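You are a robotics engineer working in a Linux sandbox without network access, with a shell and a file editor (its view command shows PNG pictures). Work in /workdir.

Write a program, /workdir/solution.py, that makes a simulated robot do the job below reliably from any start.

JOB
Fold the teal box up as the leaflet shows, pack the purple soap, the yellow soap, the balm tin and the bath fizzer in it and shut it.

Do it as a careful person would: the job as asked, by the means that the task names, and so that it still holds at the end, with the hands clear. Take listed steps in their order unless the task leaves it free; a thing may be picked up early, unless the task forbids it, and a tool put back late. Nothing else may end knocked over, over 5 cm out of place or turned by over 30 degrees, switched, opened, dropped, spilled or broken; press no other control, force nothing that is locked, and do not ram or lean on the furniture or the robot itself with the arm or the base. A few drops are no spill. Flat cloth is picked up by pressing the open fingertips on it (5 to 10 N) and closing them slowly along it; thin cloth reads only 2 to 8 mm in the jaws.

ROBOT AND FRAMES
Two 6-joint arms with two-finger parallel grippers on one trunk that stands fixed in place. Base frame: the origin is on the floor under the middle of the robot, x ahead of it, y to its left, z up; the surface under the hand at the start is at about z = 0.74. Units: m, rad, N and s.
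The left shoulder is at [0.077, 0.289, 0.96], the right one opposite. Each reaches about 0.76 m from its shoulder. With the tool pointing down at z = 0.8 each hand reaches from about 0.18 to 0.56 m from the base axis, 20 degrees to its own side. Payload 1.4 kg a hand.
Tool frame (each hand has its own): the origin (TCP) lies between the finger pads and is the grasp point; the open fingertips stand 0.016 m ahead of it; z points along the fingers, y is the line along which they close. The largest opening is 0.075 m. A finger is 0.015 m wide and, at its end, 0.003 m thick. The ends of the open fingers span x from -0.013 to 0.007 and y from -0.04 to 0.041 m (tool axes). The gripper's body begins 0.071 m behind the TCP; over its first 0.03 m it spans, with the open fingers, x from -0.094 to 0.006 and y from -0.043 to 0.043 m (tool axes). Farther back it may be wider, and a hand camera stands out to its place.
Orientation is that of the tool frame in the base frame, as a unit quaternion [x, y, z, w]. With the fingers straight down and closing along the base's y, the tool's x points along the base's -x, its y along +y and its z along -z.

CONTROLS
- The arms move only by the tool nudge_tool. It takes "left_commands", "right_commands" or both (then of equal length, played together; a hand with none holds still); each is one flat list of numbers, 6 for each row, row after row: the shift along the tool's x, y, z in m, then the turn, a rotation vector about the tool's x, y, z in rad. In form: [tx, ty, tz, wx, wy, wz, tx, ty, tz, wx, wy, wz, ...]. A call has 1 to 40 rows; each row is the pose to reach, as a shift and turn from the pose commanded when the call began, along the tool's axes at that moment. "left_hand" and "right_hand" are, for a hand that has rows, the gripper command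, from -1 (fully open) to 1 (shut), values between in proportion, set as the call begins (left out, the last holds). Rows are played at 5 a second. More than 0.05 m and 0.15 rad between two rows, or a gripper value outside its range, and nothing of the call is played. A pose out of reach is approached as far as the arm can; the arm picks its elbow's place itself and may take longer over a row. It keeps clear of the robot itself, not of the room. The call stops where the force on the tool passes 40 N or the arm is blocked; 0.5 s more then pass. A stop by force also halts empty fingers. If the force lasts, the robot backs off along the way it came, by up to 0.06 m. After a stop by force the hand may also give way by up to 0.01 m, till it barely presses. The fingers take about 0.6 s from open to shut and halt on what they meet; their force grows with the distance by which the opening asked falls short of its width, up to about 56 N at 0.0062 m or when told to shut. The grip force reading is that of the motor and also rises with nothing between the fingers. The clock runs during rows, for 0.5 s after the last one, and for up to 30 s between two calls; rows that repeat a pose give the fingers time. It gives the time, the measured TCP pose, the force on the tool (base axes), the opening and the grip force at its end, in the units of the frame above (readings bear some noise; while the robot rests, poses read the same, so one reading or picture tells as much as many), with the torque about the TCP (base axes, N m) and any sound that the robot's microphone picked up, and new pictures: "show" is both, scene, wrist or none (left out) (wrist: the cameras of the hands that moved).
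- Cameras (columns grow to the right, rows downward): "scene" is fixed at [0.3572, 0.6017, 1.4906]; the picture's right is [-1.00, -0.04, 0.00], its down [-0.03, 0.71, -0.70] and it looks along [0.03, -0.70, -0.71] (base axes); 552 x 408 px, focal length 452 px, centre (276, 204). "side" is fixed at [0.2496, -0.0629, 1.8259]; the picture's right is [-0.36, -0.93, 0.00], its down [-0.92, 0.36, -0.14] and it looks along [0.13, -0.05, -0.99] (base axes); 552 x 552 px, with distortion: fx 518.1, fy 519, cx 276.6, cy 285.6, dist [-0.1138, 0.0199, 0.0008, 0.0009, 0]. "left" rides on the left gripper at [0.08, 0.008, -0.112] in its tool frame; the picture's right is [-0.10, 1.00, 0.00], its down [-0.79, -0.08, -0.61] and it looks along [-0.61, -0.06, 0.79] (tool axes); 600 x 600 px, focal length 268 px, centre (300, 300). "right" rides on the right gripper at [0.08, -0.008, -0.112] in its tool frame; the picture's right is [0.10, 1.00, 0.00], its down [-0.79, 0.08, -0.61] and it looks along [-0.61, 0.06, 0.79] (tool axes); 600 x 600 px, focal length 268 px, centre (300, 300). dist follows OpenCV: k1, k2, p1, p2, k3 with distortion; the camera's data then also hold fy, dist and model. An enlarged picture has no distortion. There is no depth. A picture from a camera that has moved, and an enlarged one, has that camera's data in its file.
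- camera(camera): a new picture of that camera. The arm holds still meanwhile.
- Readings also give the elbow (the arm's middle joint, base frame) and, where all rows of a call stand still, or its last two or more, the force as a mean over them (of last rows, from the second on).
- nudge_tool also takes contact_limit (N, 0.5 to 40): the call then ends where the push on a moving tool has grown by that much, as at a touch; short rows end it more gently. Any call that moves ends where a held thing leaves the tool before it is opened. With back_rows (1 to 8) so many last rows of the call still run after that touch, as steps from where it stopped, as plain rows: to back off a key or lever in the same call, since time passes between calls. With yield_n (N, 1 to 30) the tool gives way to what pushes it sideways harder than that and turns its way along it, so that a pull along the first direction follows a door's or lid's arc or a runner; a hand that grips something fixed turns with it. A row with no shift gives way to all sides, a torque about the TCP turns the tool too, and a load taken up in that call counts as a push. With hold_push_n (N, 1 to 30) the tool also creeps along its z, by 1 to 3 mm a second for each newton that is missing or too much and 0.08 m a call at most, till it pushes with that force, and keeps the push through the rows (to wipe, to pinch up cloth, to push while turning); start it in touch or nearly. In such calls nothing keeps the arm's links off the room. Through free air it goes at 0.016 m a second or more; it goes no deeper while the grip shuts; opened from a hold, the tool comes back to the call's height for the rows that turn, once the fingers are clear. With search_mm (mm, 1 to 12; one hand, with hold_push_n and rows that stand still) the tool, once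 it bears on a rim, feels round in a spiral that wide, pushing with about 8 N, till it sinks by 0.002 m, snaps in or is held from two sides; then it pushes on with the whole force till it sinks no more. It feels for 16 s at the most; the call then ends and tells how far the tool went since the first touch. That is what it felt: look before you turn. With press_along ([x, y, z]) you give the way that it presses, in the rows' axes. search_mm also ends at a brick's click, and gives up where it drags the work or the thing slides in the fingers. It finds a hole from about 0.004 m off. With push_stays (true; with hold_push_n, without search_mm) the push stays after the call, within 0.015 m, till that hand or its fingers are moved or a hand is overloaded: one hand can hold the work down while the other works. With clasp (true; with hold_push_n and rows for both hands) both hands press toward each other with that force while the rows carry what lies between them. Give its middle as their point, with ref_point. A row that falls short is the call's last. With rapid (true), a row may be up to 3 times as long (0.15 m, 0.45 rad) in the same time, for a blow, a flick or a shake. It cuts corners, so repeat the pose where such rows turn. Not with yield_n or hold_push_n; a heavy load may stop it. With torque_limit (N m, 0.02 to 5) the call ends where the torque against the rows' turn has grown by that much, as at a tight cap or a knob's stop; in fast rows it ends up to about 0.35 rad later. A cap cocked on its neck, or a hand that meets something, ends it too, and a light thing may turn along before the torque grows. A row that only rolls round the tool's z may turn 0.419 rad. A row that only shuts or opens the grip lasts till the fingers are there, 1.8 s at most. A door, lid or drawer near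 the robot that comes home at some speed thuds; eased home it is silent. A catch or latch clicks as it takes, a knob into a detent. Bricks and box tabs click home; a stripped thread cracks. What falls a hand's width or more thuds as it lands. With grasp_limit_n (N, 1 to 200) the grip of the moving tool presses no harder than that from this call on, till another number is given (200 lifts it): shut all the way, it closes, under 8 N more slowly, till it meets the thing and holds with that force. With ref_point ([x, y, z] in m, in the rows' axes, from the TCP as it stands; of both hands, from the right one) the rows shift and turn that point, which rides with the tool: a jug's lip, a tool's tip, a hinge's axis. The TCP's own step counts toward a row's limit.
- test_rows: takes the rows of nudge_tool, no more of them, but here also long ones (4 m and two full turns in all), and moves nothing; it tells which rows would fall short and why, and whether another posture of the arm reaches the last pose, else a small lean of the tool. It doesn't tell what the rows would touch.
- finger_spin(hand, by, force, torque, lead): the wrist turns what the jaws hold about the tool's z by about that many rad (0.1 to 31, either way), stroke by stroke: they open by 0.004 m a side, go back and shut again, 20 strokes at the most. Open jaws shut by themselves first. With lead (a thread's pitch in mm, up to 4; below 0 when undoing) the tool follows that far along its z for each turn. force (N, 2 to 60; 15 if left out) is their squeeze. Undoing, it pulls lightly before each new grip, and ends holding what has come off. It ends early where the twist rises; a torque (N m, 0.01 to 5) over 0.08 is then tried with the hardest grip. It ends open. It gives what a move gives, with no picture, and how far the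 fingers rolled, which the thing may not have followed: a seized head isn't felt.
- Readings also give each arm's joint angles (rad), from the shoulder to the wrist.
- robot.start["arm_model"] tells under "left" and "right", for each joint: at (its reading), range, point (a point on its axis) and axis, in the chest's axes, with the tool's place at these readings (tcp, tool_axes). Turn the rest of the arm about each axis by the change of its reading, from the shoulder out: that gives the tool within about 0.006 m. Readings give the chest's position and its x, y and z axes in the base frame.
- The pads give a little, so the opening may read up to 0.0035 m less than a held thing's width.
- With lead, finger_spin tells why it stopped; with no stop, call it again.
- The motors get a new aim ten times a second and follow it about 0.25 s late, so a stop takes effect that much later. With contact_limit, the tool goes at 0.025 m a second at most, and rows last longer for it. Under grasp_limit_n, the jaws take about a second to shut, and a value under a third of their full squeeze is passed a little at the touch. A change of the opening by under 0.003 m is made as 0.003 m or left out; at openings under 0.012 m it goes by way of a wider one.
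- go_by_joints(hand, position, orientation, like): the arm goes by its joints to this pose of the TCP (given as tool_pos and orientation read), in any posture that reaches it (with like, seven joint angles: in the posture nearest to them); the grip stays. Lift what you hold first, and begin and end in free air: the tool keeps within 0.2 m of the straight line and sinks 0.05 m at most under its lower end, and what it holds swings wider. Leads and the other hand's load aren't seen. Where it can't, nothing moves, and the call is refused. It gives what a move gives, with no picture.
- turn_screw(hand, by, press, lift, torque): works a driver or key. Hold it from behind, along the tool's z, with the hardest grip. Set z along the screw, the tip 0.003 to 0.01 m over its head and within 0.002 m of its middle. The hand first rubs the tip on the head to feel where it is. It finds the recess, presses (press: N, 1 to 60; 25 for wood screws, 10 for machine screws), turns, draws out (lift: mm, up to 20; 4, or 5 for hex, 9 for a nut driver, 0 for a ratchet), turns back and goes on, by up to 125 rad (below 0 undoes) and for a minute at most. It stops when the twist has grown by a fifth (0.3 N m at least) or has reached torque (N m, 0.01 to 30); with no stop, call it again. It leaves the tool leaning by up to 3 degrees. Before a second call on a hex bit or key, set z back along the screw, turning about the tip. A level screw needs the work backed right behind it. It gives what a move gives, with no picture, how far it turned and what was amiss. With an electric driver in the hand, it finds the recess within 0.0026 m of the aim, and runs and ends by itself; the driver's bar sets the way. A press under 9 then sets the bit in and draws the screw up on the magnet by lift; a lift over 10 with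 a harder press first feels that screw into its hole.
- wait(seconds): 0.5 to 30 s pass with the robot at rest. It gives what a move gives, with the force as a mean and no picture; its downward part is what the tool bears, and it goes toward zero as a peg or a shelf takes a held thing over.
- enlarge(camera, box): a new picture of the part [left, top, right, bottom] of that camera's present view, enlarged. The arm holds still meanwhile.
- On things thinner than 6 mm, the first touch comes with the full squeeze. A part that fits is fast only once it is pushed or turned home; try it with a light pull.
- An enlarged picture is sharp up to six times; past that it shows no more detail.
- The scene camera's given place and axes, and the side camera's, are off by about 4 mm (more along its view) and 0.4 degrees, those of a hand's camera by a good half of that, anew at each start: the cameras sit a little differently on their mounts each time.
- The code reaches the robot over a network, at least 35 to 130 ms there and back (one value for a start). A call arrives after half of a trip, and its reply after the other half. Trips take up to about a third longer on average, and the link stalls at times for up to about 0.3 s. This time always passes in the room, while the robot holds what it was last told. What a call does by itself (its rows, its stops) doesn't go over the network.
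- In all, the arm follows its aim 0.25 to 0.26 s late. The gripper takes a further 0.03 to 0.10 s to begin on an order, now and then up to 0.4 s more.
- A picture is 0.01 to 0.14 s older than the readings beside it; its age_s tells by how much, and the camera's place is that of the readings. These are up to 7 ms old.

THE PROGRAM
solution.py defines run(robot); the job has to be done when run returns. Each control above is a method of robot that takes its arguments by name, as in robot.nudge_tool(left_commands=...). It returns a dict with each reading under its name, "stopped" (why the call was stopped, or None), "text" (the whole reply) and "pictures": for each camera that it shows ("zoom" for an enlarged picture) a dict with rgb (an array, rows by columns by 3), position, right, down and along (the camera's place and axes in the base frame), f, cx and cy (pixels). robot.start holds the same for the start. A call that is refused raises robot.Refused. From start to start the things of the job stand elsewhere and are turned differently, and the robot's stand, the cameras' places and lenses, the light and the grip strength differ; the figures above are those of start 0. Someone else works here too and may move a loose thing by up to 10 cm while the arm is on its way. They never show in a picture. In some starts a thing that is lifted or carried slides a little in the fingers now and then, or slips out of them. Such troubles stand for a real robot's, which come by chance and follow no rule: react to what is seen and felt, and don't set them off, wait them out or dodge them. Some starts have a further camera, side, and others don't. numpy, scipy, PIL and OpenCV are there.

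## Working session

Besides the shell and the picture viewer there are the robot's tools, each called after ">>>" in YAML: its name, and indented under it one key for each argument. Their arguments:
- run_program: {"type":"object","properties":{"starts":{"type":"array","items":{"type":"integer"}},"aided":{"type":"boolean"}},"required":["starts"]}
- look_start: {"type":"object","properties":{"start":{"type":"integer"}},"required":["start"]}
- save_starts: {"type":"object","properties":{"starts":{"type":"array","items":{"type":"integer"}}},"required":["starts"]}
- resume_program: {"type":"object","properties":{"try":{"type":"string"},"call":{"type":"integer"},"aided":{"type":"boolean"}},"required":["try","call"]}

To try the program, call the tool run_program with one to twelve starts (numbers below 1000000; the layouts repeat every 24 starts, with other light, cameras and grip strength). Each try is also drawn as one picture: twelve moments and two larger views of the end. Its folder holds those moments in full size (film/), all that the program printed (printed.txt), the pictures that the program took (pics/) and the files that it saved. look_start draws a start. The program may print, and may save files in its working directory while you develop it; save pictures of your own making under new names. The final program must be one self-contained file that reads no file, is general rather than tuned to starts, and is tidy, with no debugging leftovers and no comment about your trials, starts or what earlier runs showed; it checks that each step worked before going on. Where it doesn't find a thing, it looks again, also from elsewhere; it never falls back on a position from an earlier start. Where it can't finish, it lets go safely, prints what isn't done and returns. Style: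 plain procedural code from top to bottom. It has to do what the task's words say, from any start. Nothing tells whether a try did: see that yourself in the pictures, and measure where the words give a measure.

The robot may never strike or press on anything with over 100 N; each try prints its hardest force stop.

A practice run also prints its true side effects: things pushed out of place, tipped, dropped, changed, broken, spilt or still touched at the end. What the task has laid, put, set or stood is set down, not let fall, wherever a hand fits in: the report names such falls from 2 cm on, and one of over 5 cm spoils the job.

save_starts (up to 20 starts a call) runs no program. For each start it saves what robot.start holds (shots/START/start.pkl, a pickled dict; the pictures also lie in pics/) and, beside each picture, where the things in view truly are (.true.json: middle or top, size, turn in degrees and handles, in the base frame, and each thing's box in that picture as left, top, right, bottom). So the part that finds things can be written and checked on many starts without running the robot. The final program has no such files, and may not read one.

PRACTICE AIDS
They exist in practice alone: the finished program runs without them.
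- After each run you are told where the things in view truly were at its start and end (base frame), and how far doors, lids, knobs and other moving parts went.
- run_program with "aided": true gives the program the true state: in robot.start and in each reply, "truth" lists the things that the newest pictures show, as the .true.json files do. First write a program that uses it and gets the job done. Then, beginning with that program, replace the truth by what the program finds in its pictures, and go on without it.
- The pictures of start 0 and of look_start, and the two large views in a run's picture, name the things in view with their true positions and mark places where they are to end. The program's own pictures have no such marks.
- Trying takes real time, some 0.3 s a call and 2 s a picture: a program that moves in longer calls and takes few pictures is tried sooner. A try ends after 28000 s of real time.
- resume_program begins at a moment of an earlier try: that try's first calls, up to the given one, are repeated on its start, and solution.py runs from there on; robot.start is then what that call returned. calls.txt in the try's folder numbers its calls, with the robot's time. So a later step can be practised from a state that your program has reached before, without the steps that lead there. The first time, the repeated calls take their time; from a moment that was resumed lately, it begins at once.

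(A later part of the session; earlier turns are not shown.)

```bash
cd /workdir && ls src dev && wc -l src/* && cat src/d_fold.py
```

```text
dev:
b.sh
cal.pkl
cal1.py
cal2.py
cal3.py
d_fold_iron.bak
dry.py
dryall.py
e1.py
e10.py
e2.py
e3.py
e4.py
e5.py
e6.py
e7.py
e8.py
e9.py
ed.py
f.sh
final.py
final_v1.py
flakes.py
full.sh
geo.py
harness.py
l.sh
layouts.py
leaf.pkl
leaf.py
lib0.py
lk.py
m.sh
main.py
mc.py
s.sh
sheet.py
src_v1
src_v2
src_v3
t1.py
t10.py
t2.py
t3.py
t4.py
t5.py
t6.py
t7.py
t8.py
t9.py
vis0.py
vt.py
x.sh

src:
a_arm.py
b_see.py
bb_things.py
c_box.py
d_fold.py
e_carry.py
f_lid.py
g_run.py
  291 src/a_arm.py
  329 src/b_see.py
   92 src/bb_things.py
  236 src/c_box.py
  322 src/d_fold.py
  188 src/e_carry.py
  168 src/f_lid.py
   53 src/g_run.py
 1679 total


# ---------------------------------------------------------------- folding a flap

def crease(name, width, along, camera):
    """Break the crease of a flap that lies flat.

    One fingertip holds the card down inside the crease. The other is squeezed on the flap's edge and rolls it up,
    briskly, because it creeps off so thin an edge."""
    def astride(gap, roll, height=0.0, force=(0, 0), share=0.0):
        span = gap + 0.004
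        place = [width - 0.068, HALF + height] + share * polar(span, roll)
        return at_hinge(h, hinge(name, along), camera, -roll, place, (share - 0.5) * span, force)

    h = 'left'
    move({'right': aside('right'), h: pose(Rz(camera - 180) @ DOWN, (0.36, 0.14, 0.91))}, by_joints=True)
    move({h: astride(OPEN, -2, 0.06)}, by_joints=True)
    look(h)
    move({h: astride(OPEN, -2, 0.008)}, step=0.02)
    settle({h: astride(OPEN, -2, 0.008)})
    move({h: [astride(OPEN, -2, 0, (0, -n), 0.5) for n in (0, 8, 22)]}, step=0.01, linger=1)
    move({h: astride(0.066, -2, 0, (0, -22), 0.5)}, {h: 0.035}, linger=4, grasp_limit_n=16)
    LOG('squeezed', name, jaws(h), S.reply[h + '_finger_force'], in_hinge(h, hinge(name, along), jaws(h) / 2))
    move({h: [astride(jaws(h) - 0.005 * t, 620 * width * t - 2, 0, (-7, -25)) for t in (0.25, 0.5, 0.75, 1)]}, step=0.047)
    LOG('rolled', jaws(h), S.reply[h + '_finger_force'], TRUE(h, name))
    move({h: astride(0.064, 10, 0, (0, -8))}, step=0.014)
    move({h: astride(0.07, 2, 0.002)}, {h: OPEN}, step=0.012, grasp_limit_n=200)
    move({h: astride(OPEN, -2, 0.06)})
    LOG('creased', TRUE(h, name))
    S.folds[name] = 15


def fold_over(h, name, width, along, camera, hold, far, seconds):
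    """Take a creased flap up by its edge, fold it to `far` degrees and keep it there; it springs back to over half."""
    g, F, gap, start = OTHER[h], hinge(name, along), 0.026, S.folds[name]
    edge, top = polar(width, start)
    past, height = polar(0.68 * width, min(110, far - 10))
    level, flex = np.clip(top - 0.014, 0, height), -0.003

    def finger(y, z, force=(0, 0)):
        return at_hinge(h, F, camera, 14, (y, z), gap / 2, force)

    def fingertip():
        return in_hinge(h, F, gap / 2)

    def on_edge(angle):
        """The fingertip rises with the edge, so that their friction helps it along and doesn't jam it."""
        y, z = polar(width, angle)
        return finger(y - 0.004, min(z - top + level, height), (-6, np.interp(angle, [15, 35, 55, 75], [0, 2, 2, 1])))

    move({h: finger(edge + 0.011, 0.06), g: pin(g, hold, 0.07)}, {h: gap, g: SHUT}, by_joints=True)
    move({h: [finger(edge + 0.011, level + 0.012), finger(edge + 0.01, level)], g: [pin(g, hold, 0.012), pin(g, hold)]},
         step=0.018)
    move({h: finger(edge + 0.009, level, (0, 0 if level else -1.5)), g: pin(g, hold, 0, 26)}, step=0.012, linger=1)
    if not level:
        move({h: finger(edge - 0.002, 0, (-4, -1.5))}, step=0.01, linger=1)
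        LOG('at edge', name, fingertip() - [edge, level], felt(h).round(1), TRUE(h, name))
        flex = np.clip(fingertip()[0] - edge, -0.009, 0.003)
    F = shifted(F, flex * F[:3, 1])
    if start < 50:
        move({h: [on_edge(angle) for angle in np.linspace(start, 75, 7)]}, step=0.006)
        LOG('lifted', fingertip(), felt(h).round(1), TRUE(h, name))
        if not -0.8 * width < fingertip()[0] < 0.45 * width:
            raise Failed(f'the {name} does not come up')
    for force in np.arange(5 if start < 50 else 2, 10.5):  # in small steps, lest the soft arm leap over the flap
        move({h: finger(max(past, min(0, fingertip()[0] - 0.004)), height, (-force, 0))}, step=0.012)
        LOG('pushed', force, fingertip(), felt(h).round(1), TRUE(h, name))
        if fingertip()[0] < past + 0.001:
            break
    if not -0.8 * width < fingertip()[0] < past + 0.004:
        raise Failed(f'the {name} does not go over')
    y, z = fingertip()
    radius, force = np.hypot(y, z), max(4.5, -0.9 * felt(h) @ F[:3, 1])
    move({h: [finger(*polar(radius, a), polar(force, a + 90)) for a in np.linspace(np.degrees(np.arctan2(z, y)), far, 5)[1:]]},
         step=0.01)
    LOG('far', TRUE(h, name), fingertip(), felt(h).round(1))
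    pause(seconds)
    S.folds[name] = 0.57 * far
    clear = polar(width, S.folds[name])[0] + 0.014
    move({h: [finger(*polar(radius, a)) for a in np.linspace(far, S.folds[name], 4)[1:]] + [finger(clear, height), finger(clear, 0.06)],
          g: [pin(g, hold, 0, 26)] * 3 + [pin(g, hold), pin(g, hold, 0.05)]}, step=0.02)
    seen = locate(take_views(), [name])
    LOG('set', name, seen, S.folds[name], S.place, TRUE(h, name))
    if not seen:
        find_box(name)


# ---------------------------------------------------------------- the sides and their ears

def on_base(h):
    """Where a hand holds the base down, out of the other hand's way."""
    return own_side(h, spot(0, 0.058, Rx(-22) @ DOWN))


def crease_side(h):
    name = h + ' side'
    place_box(FLAT_PLACE, 0.02, name)
    if S.folds[name] < 10:
        crease(name, 0.043, -0.02 if h == 'left' else 0.03, 180)


def fold_side(h):
    name = h + ' side'
    place_box(FLAT_PLACE, 0.035, name)
    if S.folds[name] < 7:
        crease_side(h)
        find_box(name)
    fold_over(h, name, 0.043, 0, 180, on_base(OTHER[h]), 142, 8)
    if S.folds[name] < 68:
        raise Failed(f'the {name} does not stay up')


def ear_pose(h, end, angle, force=0.0, clear=0.0, height=0.0):
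    """The shut fingertips low against the outer face of an ear at this angle; `end` is -1 in front and 1 behind.

    They rise as the ear turns, so that their friction lifts it and doesn't jam it on the card beneath."""
    c, s = cos_sin(angle)
    out, inward = np.array([end * c, -s, 0]), np.array([-end * s, -c, 0])
    place = [end * 0.0733, 0.0925, np.interp(angle, [12, 55, 100], [0.007, 0.017, 0.02]) + height] + 0.037 * out - (HALF + 0.005 + clear) * inward
    roll = np.interp(angle, [0, 60], [-122, -135]) if end < 0 else np.interp(angle, [0, 125], [-50, 20])
    tilt = np.interp(angle, [0, 90], [16, 0]) * (end > 0)  # keeps the wrist off the leaflet
    R = Ry(-tilt) @ Rx(-np.interp(angle, [30, 110], [28, 14])) @ Rz(roll) @ DOWN
    B = box_frame()
    return pressing(h, B @ own_side(h, pose(R, place - R @ TIP)), B[:3, :3] @ (force * inward * [1, SIGN[h], 1]))


def fold_ears(h):
    """Push a side's ears in, far enough for them to stay across the box."""
    g, ears = OTHER[h], {1: h + ' back ear', -1: h + ' front ear'}
    place_box(FLAT_PLACE, 0.025, h + ' side', *ears.values())
    hold = on_base(g)
    move({g: pin(g, hold, 0.07)}, {g: SHUT, h: SHUT}, by_joints=True)
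    move({g: [pin(g, hold, 0.015), pin(g, hold), pin(g, hold, 0, 15)]}, step=0.015)
    for end in [end for end, name in ears.items() if S.folds[name] < 72]:
        move({h: ear_pose(h, end, 0, 0, 0.02, 0.06)}, by_joints=True)
        move({h: ear_pose(h, end, 0, 0, 0.02)}, step=0.02)
        move({h: [ear_pose(h, end, angle, np.interp(angle, [0, 25, 55], [1, 2.5, 1]))
                  for angle in (0, 12, 25, 40, 55, 70, 85, 100, 115, 138 if end > 0 else 145)]}, step=0.016)
        pause(4)
        move({h: [ear_pose(h, end, angle, 0, 0.003) for angle in (115, 95, 75)]
              + [ear_pose(h, end, 65, 0, 0.008, 0.06)]}, step=0.02)
        S.folds[ears[end]] = 85
    move({g: [pin(g, hold), pin(g, hold, 0.07)]}, step=0.02)
    if not locate(views_from(Ry(-10) @ DOWN, (0.44, 0.15, 0.945), 0.06), [h + ' side', *ears.values()]):  # no ear is hidden from here
        raise Failed('the ears were lost from sight')
    LOG('seen', {k: round(S.folds[k]) for k in ears.values()})
    ALL('ears')
    if min(S.folds[name] for name in ears.values()) < 65:
        raise Failed(f'the {h} ears do not stay in')


# ---------------------------------------------------------------- the front wall

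BEHIND_FRONT = spot(0.0315, 0.012, TURNED @ Rx(-28) @ DOWN)  # where the left hand holds the base of the turned box


def front(lean, place, outward=0.0, force=(0, 0)):
    """The right hand's aim at the front crease of the turned box."""
    return at_hinge('right', hinge('front'), 180, lean, place, outward, force)


def crease_front():
    """Hold the front wall down and tip the box up over it until the crease between them gives."""
    place_box(TURNED_PLACE, 0.013, 'left side', 'right side', 'front')
    if S.folds['front'] > 7:
        return
    F, hold = hinge('front'), spot(-0.0915, 0.008, TURNED @ Rx(30) @ DOWN)
    move({'right': pin('right', hold, 0.07)}, {'right': SHUT}, by_joints=True)
    grip_wall(14, 'left', 'left side', 0.04, 90, 90 - S.folds['left side'])
    move({'right': [pin('right', hold, 0.012), pin('right', hold), pin('right', hold, 0, 18)]}, step=0.015)
    grip = aimed('left')

    def tipped(angle, force=0):
        G = F @ pose(Rx(-angle), 0) @ np.linalg.inv(F)
        upright = pose(Ry(0.85 * angle * np.sign(F[:3, 0] @ grip[:3, 1])), 0)
        return pressing('left', G @ grip @ upright, force * G[:3, 2])

    move({'left': [tipped(a, n) for a, n in ((10, 1.5), (20, 3), (28, 3.5), (36, 3))]}, step=0.012)
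    pause(2)
    LOG('tipped', TRUE('right', 'front wall'))
    move({'left': [tipped(a) for a in (30, 20, 12)]}, step=0.015)
    move({'left': [tipped(a) for a in (9, 6, 3, 0)],
          'right': [pin('right', hold, 0, 3)] + [pin('right', hold, z) for z in (0.004, 0.01, 0.07)]}, step=0.015)
    let_go('left')
    S.folds['front'] = 10
    find_box('front')
    if S.folds['front'] < 6:
        raise Failed('the front wall could not be creased')


def crease_top():
    """Lift the front flap, grip it down to the wall's top and bend it there by lowering the wall again.

    Too shallow a grip would bend the next crease instead, so the grip starts deep and moves out until the top gives."""
    place_box(TURNED_PLACE, 0.025, 'front', 'top')
    if S.folds['top'] > 14:
        return
    gap = 0.04

    def at_top(angle, lean, lift=0.0):
        return front(lean, polar(radius, angle), force=polar(lift, angle + 90))

    move({'right': front(35, (0.106, 0.05), gap / 2), 'left': pin('left', BEHIND_FRONT, 0.07)},
         {'right': gap, 'left': SHUT}, by_joints=True)
    move({'right': [front(35, (0.104, 0.012), gap / 2), front(35, (0.102, 0.001), gap / 2)],
          'left': [pin('left', BEHIND_FRONT, 0.012), pin('left', BEHIND_FRONT)]}, step=0.018)
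    move({'right': front(35, (0.084, 0.001), gap / 2, (-1, 0)), 'left': pin('left', BEHIND_FRONT, 0, 18)}, step=0.012)
    move({'right': [front(35, polar(r, a), gap / 2, polar(2, a + 90)) for r, a in ((0.072, 10), (0.058, 28), (0.046, 48))]},
         step=0.014)
    for radius in (0.0415, 0.044, 0.0465, 0.049):
        move({'right': at_top(55, 35, 2)}, {'right': 0.016}, step=0.008, linger=1)
        move({}, {'right': SHUT}, linger=3, grasp_limit_n=50)
        LOG('gripped', jaws('right'), TRUE('right', *FRONT), in_hinge('right', hinge('front')))
        if jaws('right') < 0.001:
            raise Failed('the front flap is not between the fingers')
        move({'right': [at_top(55, lean, lift) for lean, lift in ((22, -1), (10, -3), (0, -4), (-8, -3))]}, step=0.014, linger=2)
        LOG('bent', TRUE('right', *FRONT))
        move({'right': [at_top(42, -10, -2), at_top(26, -12, -3), at_top(12, -14, -4), at_top(5, -15, -6)]}, step=0.01)
        LOG('lowered', TRUE('right', *FRONT), in_hinge('right', hinge('front')))
        if in_hinge('right', hinge('front'))[1] < 0.012:
            break
        move({'right': [at_top(60, 0), at_top(55, 35)]}, step=0.012)
        move({}, {'right': 0.016}, linger=2)
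    else:
        raise Failed('the top of the front wall does not bend')
    pause(4)
    LOG('bent', TRUE('right', *FRONT))
    move({'right': [at_top(20, -8), at_top(40, -10, 1), at_top(60, -13, 3), at_top(30, 10)]}, step=0.012)
    move({}, {'right': gap}, linger=2, grasp_limit_n=200)
    move({'right': front(10, (0.05, 0.1)), 'left': [pin('left', BEHIND_FRONT), pin('left', BEHIND_FRONT, 0.07)]}, step=0.025)
    S.folds.update(front=20, top=50)
    find_box('front', 'top')
    ALL('top')
    if S.folds['front'] + S.folds['top'] < 45:
        raise Failed('the top of the front wall could not be creased')


def leading(gap, lean, place, force=(0, 0)):
    """The right hand's aim with its inner fingertip at this place."""
    return front(lean, place, -gap / 2 - 0.002, force)


def roll_front():
    """With the inner finger, push the front wall up, its flap over the ears and the inner wall down behind them.

    The flap takes the ears along as it presses the sides upright; easing off lets them spring back to the wall."""
    gap = 0.05
    move({'right': leading(gap, 10, (0.075, 0.09)), 'left': pin('left', BEHIND_FRONT, 0.07)},
         {'right': gap, 'left': SHUT}, by_joints=True)
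    move({'right': [leading(gap, 10, (0.07, z)) for z in (0.06, 0.035, 0.022)],
          'left': [pin('left', BEHIND_FRONT, 0.012), pin('left', BEHIND_FRONT), pin('left', BEHIND_FRONT, 0, 18)]}, step=0.015)
    move({'right': [leading(gap, 10, polar(0.045, angle), polar(n, angle + 90))
                    for angle, n in ((28, 0), (45, 2), (62, 3), (80, 3.5))]}, step=0.012)
    TELL('up')
    push_along('right', [leading(gap, 10, place) for place in ((-0.004, 0.05), (-0.016, 0.054), (-0.028, 0.052))], 6, 0.008)
    TELL('over')
    move({'right': [leading(gap, 5, (-0.029, 0.047), (0, -7)), leading(gap, 0, (-0.029, 0.041), (0, -10))]}, step=0.006, linger=1)
    TELL('flat')
    for ease in (0.044, 0.047, 0.05, 0.05):
        if in_hinge('right', hinge('front'))[1] < 0.03:
            break
        move({'right': leading(gap, 0, (-0.029, ease), (-1, -0.5))}, step=0.008, linger=3)
        TELL('eased')
        move({'right': [leading(gap, 0, (-0.03, z), (0, -n)) for z, n in ((0.04, 8), (0.036, 15))]}, step=0.006, linger=2)
        TELL('bent')
    push_along('right', [leading(gap, 0, (-0.032, z)) for z in (0.02, 0.01, 0.002)], 12, 0.008)
    move({'right': leading(gap, 0, (-0.029, 0), (2.5, -8))}, step=0.006, linger=1)
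    TELL('down')
    floor = in_hinge('right', hinge('front'))[1]
    if floor > 0.014:
        raise Failed('the inner wall does not go down')
    move({'right': leading(gap, 0, (-0.027, floor + 0.007), (3, 1))}, step=0.008, linger=1)
    return floor


def seat_front(floor):
    """Pinch the inner wall upright, then ease the grip and push: the sliding fingers take the tabs into their slots."""
    middle = -0.005
    for height in (0.007, 0.013, 0.01, 0.007, 0.013, 0.01):
        move({'right': front(0, (middle, floor + height))}, {'right': SHUT}, linger=5, grasp_limit_n=200)
        TELL('pinched')
        if jaws('right') < 0.006:
            raise Failed('the inner wall is not between the fingers')
        if jaws('right') < 0.0105:
            move({}, {'right': SHUT}, linger=5, grasp_limit_n=14)
            move({'right': front(0, in_hinge('right', hinge('front')), force=(0, -21))}, step=0.004, linger=2)
            TELL(('seat', S.reply['right_finger_force']))
            relax('right')
        if S.clicks:
            return
        middle = in_hinge('right', hinge('front'))[0]
        move({}, {'right': jaws('right') + 0.006}, linger=1, grasp_limit_n=200)
        move({'right': front(0, (middle, floor + 0.012))}, step=0.012)


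def press_front():
    """Press the latched wall home from above."""
    middle = in_hinge('right', hinge('front'))[0]
    move({}, {'right': 0.022}, linger=1, grasp_limit_n=200)
    move({'right': front(0, (middle, 0.056))}, step=0.02)
    move({}, {'right': SHUT}, linger=2)
    for y in (middle - 0.001, middle - 0.004):
        move({'right': front(0, (y, 0.054))}, step=0.02)
        settle({'right': front(0, (y, 0.054))})
        move({'right': [front(0, (y, 0.044), force=(0, -n)) for n in (0, 8, 16, 24)]}, step=0.008, linger=2)
        TELL('pressed')
        move({'right': [front(0, (y, 0.047)), front(0, (y, 0.054))]}, step=0.02)
    rise(['right'], 0.1)


def lock_front():
    place_box(TURNED_PLACE, 0.025, 'front', 'top', 'inner')
    S.folds.update(front=50, top=52, inner=25)
    floor = roll_front()
    S.clicks = 0
    seat_front(floor)
    press_front()
    move({'left': [pin('left', BEHIND_FRONT), pin('left', BEHIND_FRONT, 0.09)]}, step=0.02)
    S.folds.update({name: 90 for h in HANDS for name in ('front', 'top', 'inner', h + ' side', h + ' front ear')})
    find_box('front')
    if S.folds['front'] < 78:
        raise Failed('the front wall does not stay up')
```

```bash
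cd /workdir && cat src/a_arm.py && cat dev/main.py dev/m.sh dev/b.sh dev/full.sh dev/final.py dev/l.sh
```

```text
"""Fold the teal mailer box as its leaflet shows, pack the four things in it and shut it."""
from itertools import product
from types import SimpleNamespace

import cv2
import numpy as np
from scipy.spatial.transform import Rotation

S = SimpleNamespace()  # what is known of the robot, the box and the things to pack
HANDS = ('left', 'right')
SIGN = {'left': 1, 'right': -1}
OTHER = {'left': 'right', 'right': 'left'}
TABLE = 0.74


class Failed(Exception):
    """A step could not be done."""


# ---------------------------------------------------------------- poses

def pose(R, p):
    M = np.eye(4)
    M[:3, :3], M[:3, 3] = R, p
    return M


def turn(v):
    return Rotation.from_rotvec(v).as_matrix()


def rotvec(R):
    return Rotation.from_matrix(R).as_rotvec()


def Rx(deg):
    return turn([np.radians(deg), 0, 0])


def Ry(deg):
    return turn([0, np.radians(deg), 0])


def Rz(deg):
    return turn([0, 0, np.radians(deg)])


def apply(M, p):
    return np.asarray(p, float) @ M[:3, :3].T + M[:3, 3]


def between(A, B, t):
    R = A[:3, :3] @ turn(t * rotvec(A[:3, :3].T @ B[:3, :3]))
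    return pose(R, A[:3, 3] + t * (B[:3, 3] - A[:3, 3]))


def shifted(M, d):
    return pose(M[:3, :3], M[:3, 3] + d)


def cos_sin(deg):
    return np.cos(np.radians(deg)), np.sin(np.radians(deg))


def polar(radius, deg):
    return radius * np.array(cos_sin(deg))


DOWN = np.diag([-1.0, 1.0, -1.0])
TIP = np.array([0.0, 0.0, 0.016])  # between the fingertips, in the tool frame


# ---------------------------------------------------------------- arms

UPPER, FORE, BEND, WRIST = 0.264, 0.25224, 0.24017, 0.074
FLANGE = np.array([0.044, 0.0, 0.1663])
JOINT_LOW = np.array([-2.57, -1.52, BEND + 0.15, -1.52, 0.05, -2.045])
JOINT_HIGH = np.array([3.0, 2.04, 3.04, 1.52, 3.09, 2.045])
STIFFNESS = np.array([75.0, 75.0, 75.0, 11.0, 11.0, 10.0])  # N m / rad
DRAG = np.radians([0.33, 0.70, 0.62, 0.45, 0.38, 0.52])  # how far friction leaves a joint behind its aim
PLAY = np.radians([0.18, 0.05, 0.0, 0.08, 0.08, 0.09])  # how far a link stays behind its motor


def fk(h, q):
    s = SIGN[h]
    A = turn([0, 0, -s * q[0]])
    angles = np.array([q[1], q[1] + q[2] - BEND, q[1] + q[2] + q[3]])
    links = np.array([UPPER, FORE, WRIST])
    R = A @ turn([0, angles[2], 0]) @ turn([-s * (q[4] - np.pi / 2), 0, 0]) @ turn([0, 0, -s * q[5]])
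    return pose(R, A @ [0.02 + links @ np.sin(angles), 0, links @ np.cos(angles)] + [0.06, 0.3 * s, 0.96] + R @ FLANGE)


def ik(h, M):
    s = SIGN[h]
    p = apply(M, -FLANGE) - [0.06, 0.3 * s, 0.96]
    yaw = np.arctan2(p[1], p[0])
    R = turn([0, 0, -yaw]) @ M[:3, :3]
    pitch = np.arctan2(R[0, 2], R[2, 2]) % (2 * np.pi)
    lean = np.arcsin(np.clip(R[1, 2], -1, 1))
    u, w = np.hypot(p[0], p[1]) - 0.02 - WRIST * np.sin(pitch), p[2] - WRIST * np.cos(pitch)
    elbow = np.arccos(np.clip((u * u + w * w - UPPER ** 2 - FORE ** 2) / (2 * UPPER * FORE), -1, 1))
    shoulder = np.arctan2(u, w) - np.arctan2(FORE * np.sin(elbow), UPPER + FORE * np.cos(elbow))
    x = (turn([0, pitch, 0]) @ turn([-lean, 0, 0])).T @ R[:, 0]
    return np.array([-s * yaw, shoulder, elbow + BEND, pitch - shoulder - elbow - BEND,
                     np.pi / 2 + s * lean, -s * np.arctan2(x[1], x[0])])


def reach_margin(h, M):
    """Degrees left to the nearest joint limit or to the stretched arm."""
    q = ik(h, M)
    return np.degrees(min((q - JOINT_LOW).min(), (JOINT_HIGH - q).min()))


def jacobian(h, q, point):
    here = apply(fk(h, q), point)
    return np.array([(apply(fk(h, q + d), point) - here) / 1e-5 for d in 1e-5 * np.eye(6)]).T


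def reading(h):
    return pose(Rotation.from_quat(S.reply[h + '_orientation']).as_matrix(), S.reply[h + '_tool_pos'])


def link_joints(h):
    return ik(h, reading(h)) - PLAY * S.way[h]


# The joints' errors turn the hand, but hardly move the TCP while the arm stands straight ahead.
AHEAD = {h: jacobian(h, ik(h, pose(DOWN, [0.35, 0.3 * s, 0.9])), [0, 0, 0]) for h, s in SIGN.items()}


def base_shift(h, calibration):
    return calibration[6:9] - AHEAD[h] @ calibration[:6]


def true_pose(h, q, calibration):
    return shifted(fk(h, q + calibration[:6]), base_shift(h, calibration))


def where(h):
    return true_pose(h, link_joints(h), S.calibration[h])


def joints_for(h, M):
    return ik(h, shifted(M, -base_shift(h, S.calibration[h]))) - S.calibration[h][:6]


def aimed(h):
    return true_pose(h, S.aim[h], S.calibration[h])


def pressing(h, M, force, point=TIP):
    """The pose to aim at so that the soft arm, held up at M, presses with this force."""
    q = ik(h, M)
    return fk(h, q + jacobian(h, q, point).T @ np.clip(force, -S.hardest, S.hardest) / STIFFNESS)


def felt(h, point=TIP):
    """The force that the hand exerts, from how far the joints are from their aim."""
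    q = link_joints(h)
    weight = 1 / np.array([0.5, 1, 1, 0.12, 0.12, 0.1])
    torque = STIFFNESS * (S.aim[h] - q)
    return np.linalg.lstsq(jacobian(h, q, point).T * weight[:, None], torque * weight, rcond=None)[0]


def take_stock(h):
    """Take the arm's commanded pose to be the measured one."""
    S.command[h] = reading(h)
    S.aim[h] = ik(h, S.command[h])
    S.way[h] = np.zeros(6)


def begin(robot):
    S.robot, S.reply = robot, robot.start
    S.clicks, S.failures, S.hardest = 0, 0, 27
    S.things, S.on_edge, S.tried = {}, {}, []
    S.command, S.aim, S.way, S.adrift = {}, {}, {}, set()
    S.calibration = {h: np.zeros(15) for h in HANDS}
    for h in HANDS:
        take_stock(h)


def order(control, **arguments):
    """Call one of the robot's controls, keep its readings and count the clicks that it heard."""
    try:
        S.reply = control(**arguments)
    except S.robot.Refused as refusal:
        raise Failed(f'a move was refused: {refusal}') from None
    S.clicks += S.reply['text'].count('click')


def row_count(A, B, step):
    d = np.linalg.inv(A) @ B
    return max(1, int(np.ceil(max(np.linalg.norm(d[:3, 3]), 0.33 * np.linalg.norm(rotvec(d[:3, :3]))) / step - 1e-6)))


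def as_rows(h, poses):
    steps = [np.linalg.inv(S.command[h]) @ M for M in poses]
    return {h + '_commands': [float(x) for M in steps for x in (*M[:3, 3], *rotvec(M[:3, :3]))]}


def reachable(h, path):
    """Ask the robot whether a hand can go through these poses by its joints."""
    q = [S.aim[h]] + [joints_for(h, M) for M in path]
    poses = [fk(h, row) for a, b in zip(q, q[1:]) for row in np.linspace(a, b, 5)[1:]]
    return 'fall short' not in S.robot.test_rows(**as_rows(h, poses))['text']


def play_rows(rows, gap, options):
    """Play rows of joint angles, leading each joint by its friction."""
    commands = [{h: S.command[h] for h in rows}]
    for row in zip(*rows.values()):
        last, goal = commands[-1], {}
        for h, q in zip(rows, row):
            S.way[h] = np.clip(S.way[h] + np.clip(3 * (q - S.aim[h]) / DRAG, -1, 1), -1, 1)
            S.aim[h] = q
            goal[h] = fk(h, np.clip(q + S.way[h] * (DRAG + PLAY), JOINT_LOW, JOINT_HIGH))
        count = max(row_count(last[h], goal[h], 0.047) for h in rows)
        commands += [{h: between(last[h], goal[h], (i + 1) / count) for h in rows} for i in range(count)]
    for first in range(1, len(commands), 40):
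        call = {h + '_hand': float(np.clip(1 - 2 * gap[h] / 0.075, -1, 1)) for h in gap}
        for h in rows:
            call.update(as_rows(h, [row[h] for row in commands[first:first + 40]]))
        order(S.robot.nudge_tool, **call, **options)
        S.command.update(commands[first:first + 40][-1])
        if S.reply['stopped'] or 'out of reach' in S.reply['text']:
            for h in rows:
                take_stock(h)
                S.adrift.add(h)
            if 'force' in str(S.reply['stopped']):
                S.hardest = 22
            raise Failed('a move was cut short')


def move(paths, gap=None, step=0.033, by_joints=False, linger=0, **options):
    """Take the hands through their poses together, at `step` metres a row; `gap` sets the jaws."""
    gap = gap or {}
    paths = {h: p if isinstance(p, list) else [p] for h, p in paths.items()}
    paths.update({h: [aimed(h)] for h in gap if h not in paths})
    rows = {h: [] for h in paths}
    last = {h: aimed(h) for h in paths}
    for i in range(max(len(p) for p in paths.values())):
        goal = {h: p[min(i, len(p) - 1)] for h, p in paths.items()}
        count = max(row_count(last[h], goal[h], step) for h in paths)
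        for h in paths:
            a, b = joints_for(h, last[h]), joints_for(h, goal[h])
            for t in np.arange(1, count + 1) / count:
                rows[h].append(a + t * (b - a) if by_joints else joints_for(h, between(last[h], goal[h], t)))
        last = goal
    play_rows({h: r + r[-1:] * linger for h, r in rows.items()}, gap, options)


def settle(goals, within=0.0015):
    """Bring hands that are in free air right to their poses."""
    for _ in range(2):
        off = [h for h, M in goals.items() if np.linalg.norm(apply(where(h), TIP) - apply(M, TIP)) > within]
        if not off:
            return
        rows = {}
        for h in off:
            error = joints_for(h, goals[h]) - link_joints(h)
            rows[h] = [S.aim[h] + np.where(error * S.way[h] > 0, error, 0.5 * error)] * 2
        play_rows(rows, {}, {})


def push_along(h, path, most, step=0.012):
    """Take a hand through its poses one by one, each time leading it by the resistance that it feels."""
    for M in path:
        force = felt(h)
        move({h: pressing(h, M, force * min(1, most / (np.linalg.norm(force) + 1e-6)))}, step=step)


def relax(*hands):
    """Stop pushing: aim at where the hands are."""
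    move({h: where(h) for h in hands}, step=0.012)


def regain(h):
    """After a move was cut short, give the hand a commanded pose that is known again."""
    M = fk(h, S.aim[h])
    order(S.robot.go_by_joints, hand=h, position=M[:3, 3].tolist(),
          orientation=Rotation.from_matrix(M[:3, :3]).as_quat().tolist())
    S.command[h], S.way[h] = M, np.zeros(6)
    S.adrift.discard(h)


def pause(seconds):
    order(S.robot.wait, seconds=seconds)


def jaws(h):
    return S.reply[h + '_grip_width']
def ears(h):
    g, ears = OTHER[h], {1: h + ' back ear', -1: h + ' front ear'}
    place_box(FLAT_PLACE, 0.025, h + ' side', *ears.values())
    hold = on_base(g)
    move({g: pin(g, hold, 0.07)}, {g: SHUT, h: SHUT}, by_joints=True)
    move({g: [pin(g, hold, 0.015), pin(g, hold), pin(g, hold, 0, 15)]}, step=0.015)
    for end in ears:
        move({h: ear_pose(h, end, 0, 0, 0.02, 0.06)}, by_joints=True)
        move({h: ear_pose(h, end, 0, 0, 0.02)}, step=0.02)
        for angle in (0, 12, 25, 40, 55, 70, 85, 100, 115, 138 if end > 0 else 145):
            move({h: ear_pose(h, end, angle, np.interp(angle, [0, 25, 55], [1, 2.5, 1]))}, step=0.016)
            LOG(angle,TRUE(h,h+' side',ears[end]),(1000*apply(np.linalg.inv(box_frame())@where(h),TIP)).round()[2],np.linalg.norm(felt(h)).round(1))
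        move({h: [ear_pose(h, end, angle, 0, 0.003) for angle in (115, 95, 75)]
              + [ear_pose(h, end, 65, 0, 0.008, 0.06)]}, step=0.02)
        S.folds[ears[end]] = 85
    move({g: [pin(g, hold), pin(g, hold, 0.07)]}, step=0.02)
def main(robot):
    AUTO(robot)
    ears('left'); ears('right')
#!/bin/bash
# m.sh  (main on stdin)
cat > /workdir/dev/main.py; cat /workdir/src/*.py /workdir/dev/harness.py /workdir/dev/main.py > /workdir/solution.py; python3 -m py_compile /workdir/solution.py && python3 -m pyflakes /workdir/solution.py 2>/dev/null | grep undefined
#!/bin/bash
cat /workdir/src/*.py /workdir/dev/harness.py /workdir/dev/main.py > /workdir/solution.py; python3 -m py_compile /workdir/solution.py && python3 -m pyflakes /workdir/solution.py 2>/dev/null | grep undefined; true
#!/bin/bash
/workdir/dev/m.sh <<'EOT'
def main(robot):
    START(robot)
    _run_stages()
def _run_stages():
    clear_table(); fold_tray(); pack_things(); shut_lid(); ALL('end'); LOG('DONE')
EOT
true
import re,glob,sys
s=''.join(open(f).read() for f in sorted(glob.glob('/workdir/src/*.py')))
s='\n'.join(l for l in s.split('\n') if not re.match(r'\s*(LOG|ALL|TELL|TELL_LID|SNAP|CHECK)\(',l))
s=s.replace("        except Failed as failure:\n            if failures","        except Failed:\n            if failures").replace("    off = look_at(h, name)","    look_at(h, name)")
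s=re.sub(r'\n{4,}','\n\n\n',s)
open(sys.argv[1] if len(sys.argv)>1 else '/workdir/solution.py','w').write(s)
compile(s,'solution','exec')
print(len(s.split('\n')),'lines; longest',max(map(len,s.split('\n'))))
#!/bin/bash
n=$(ls -d /workdir/runs/* | tail -1 | xargs basename | cut -d_ -f1)
for d in /workdir/runs/${n}_*; do echo "## $d"; cat $d/log.txt; done
```

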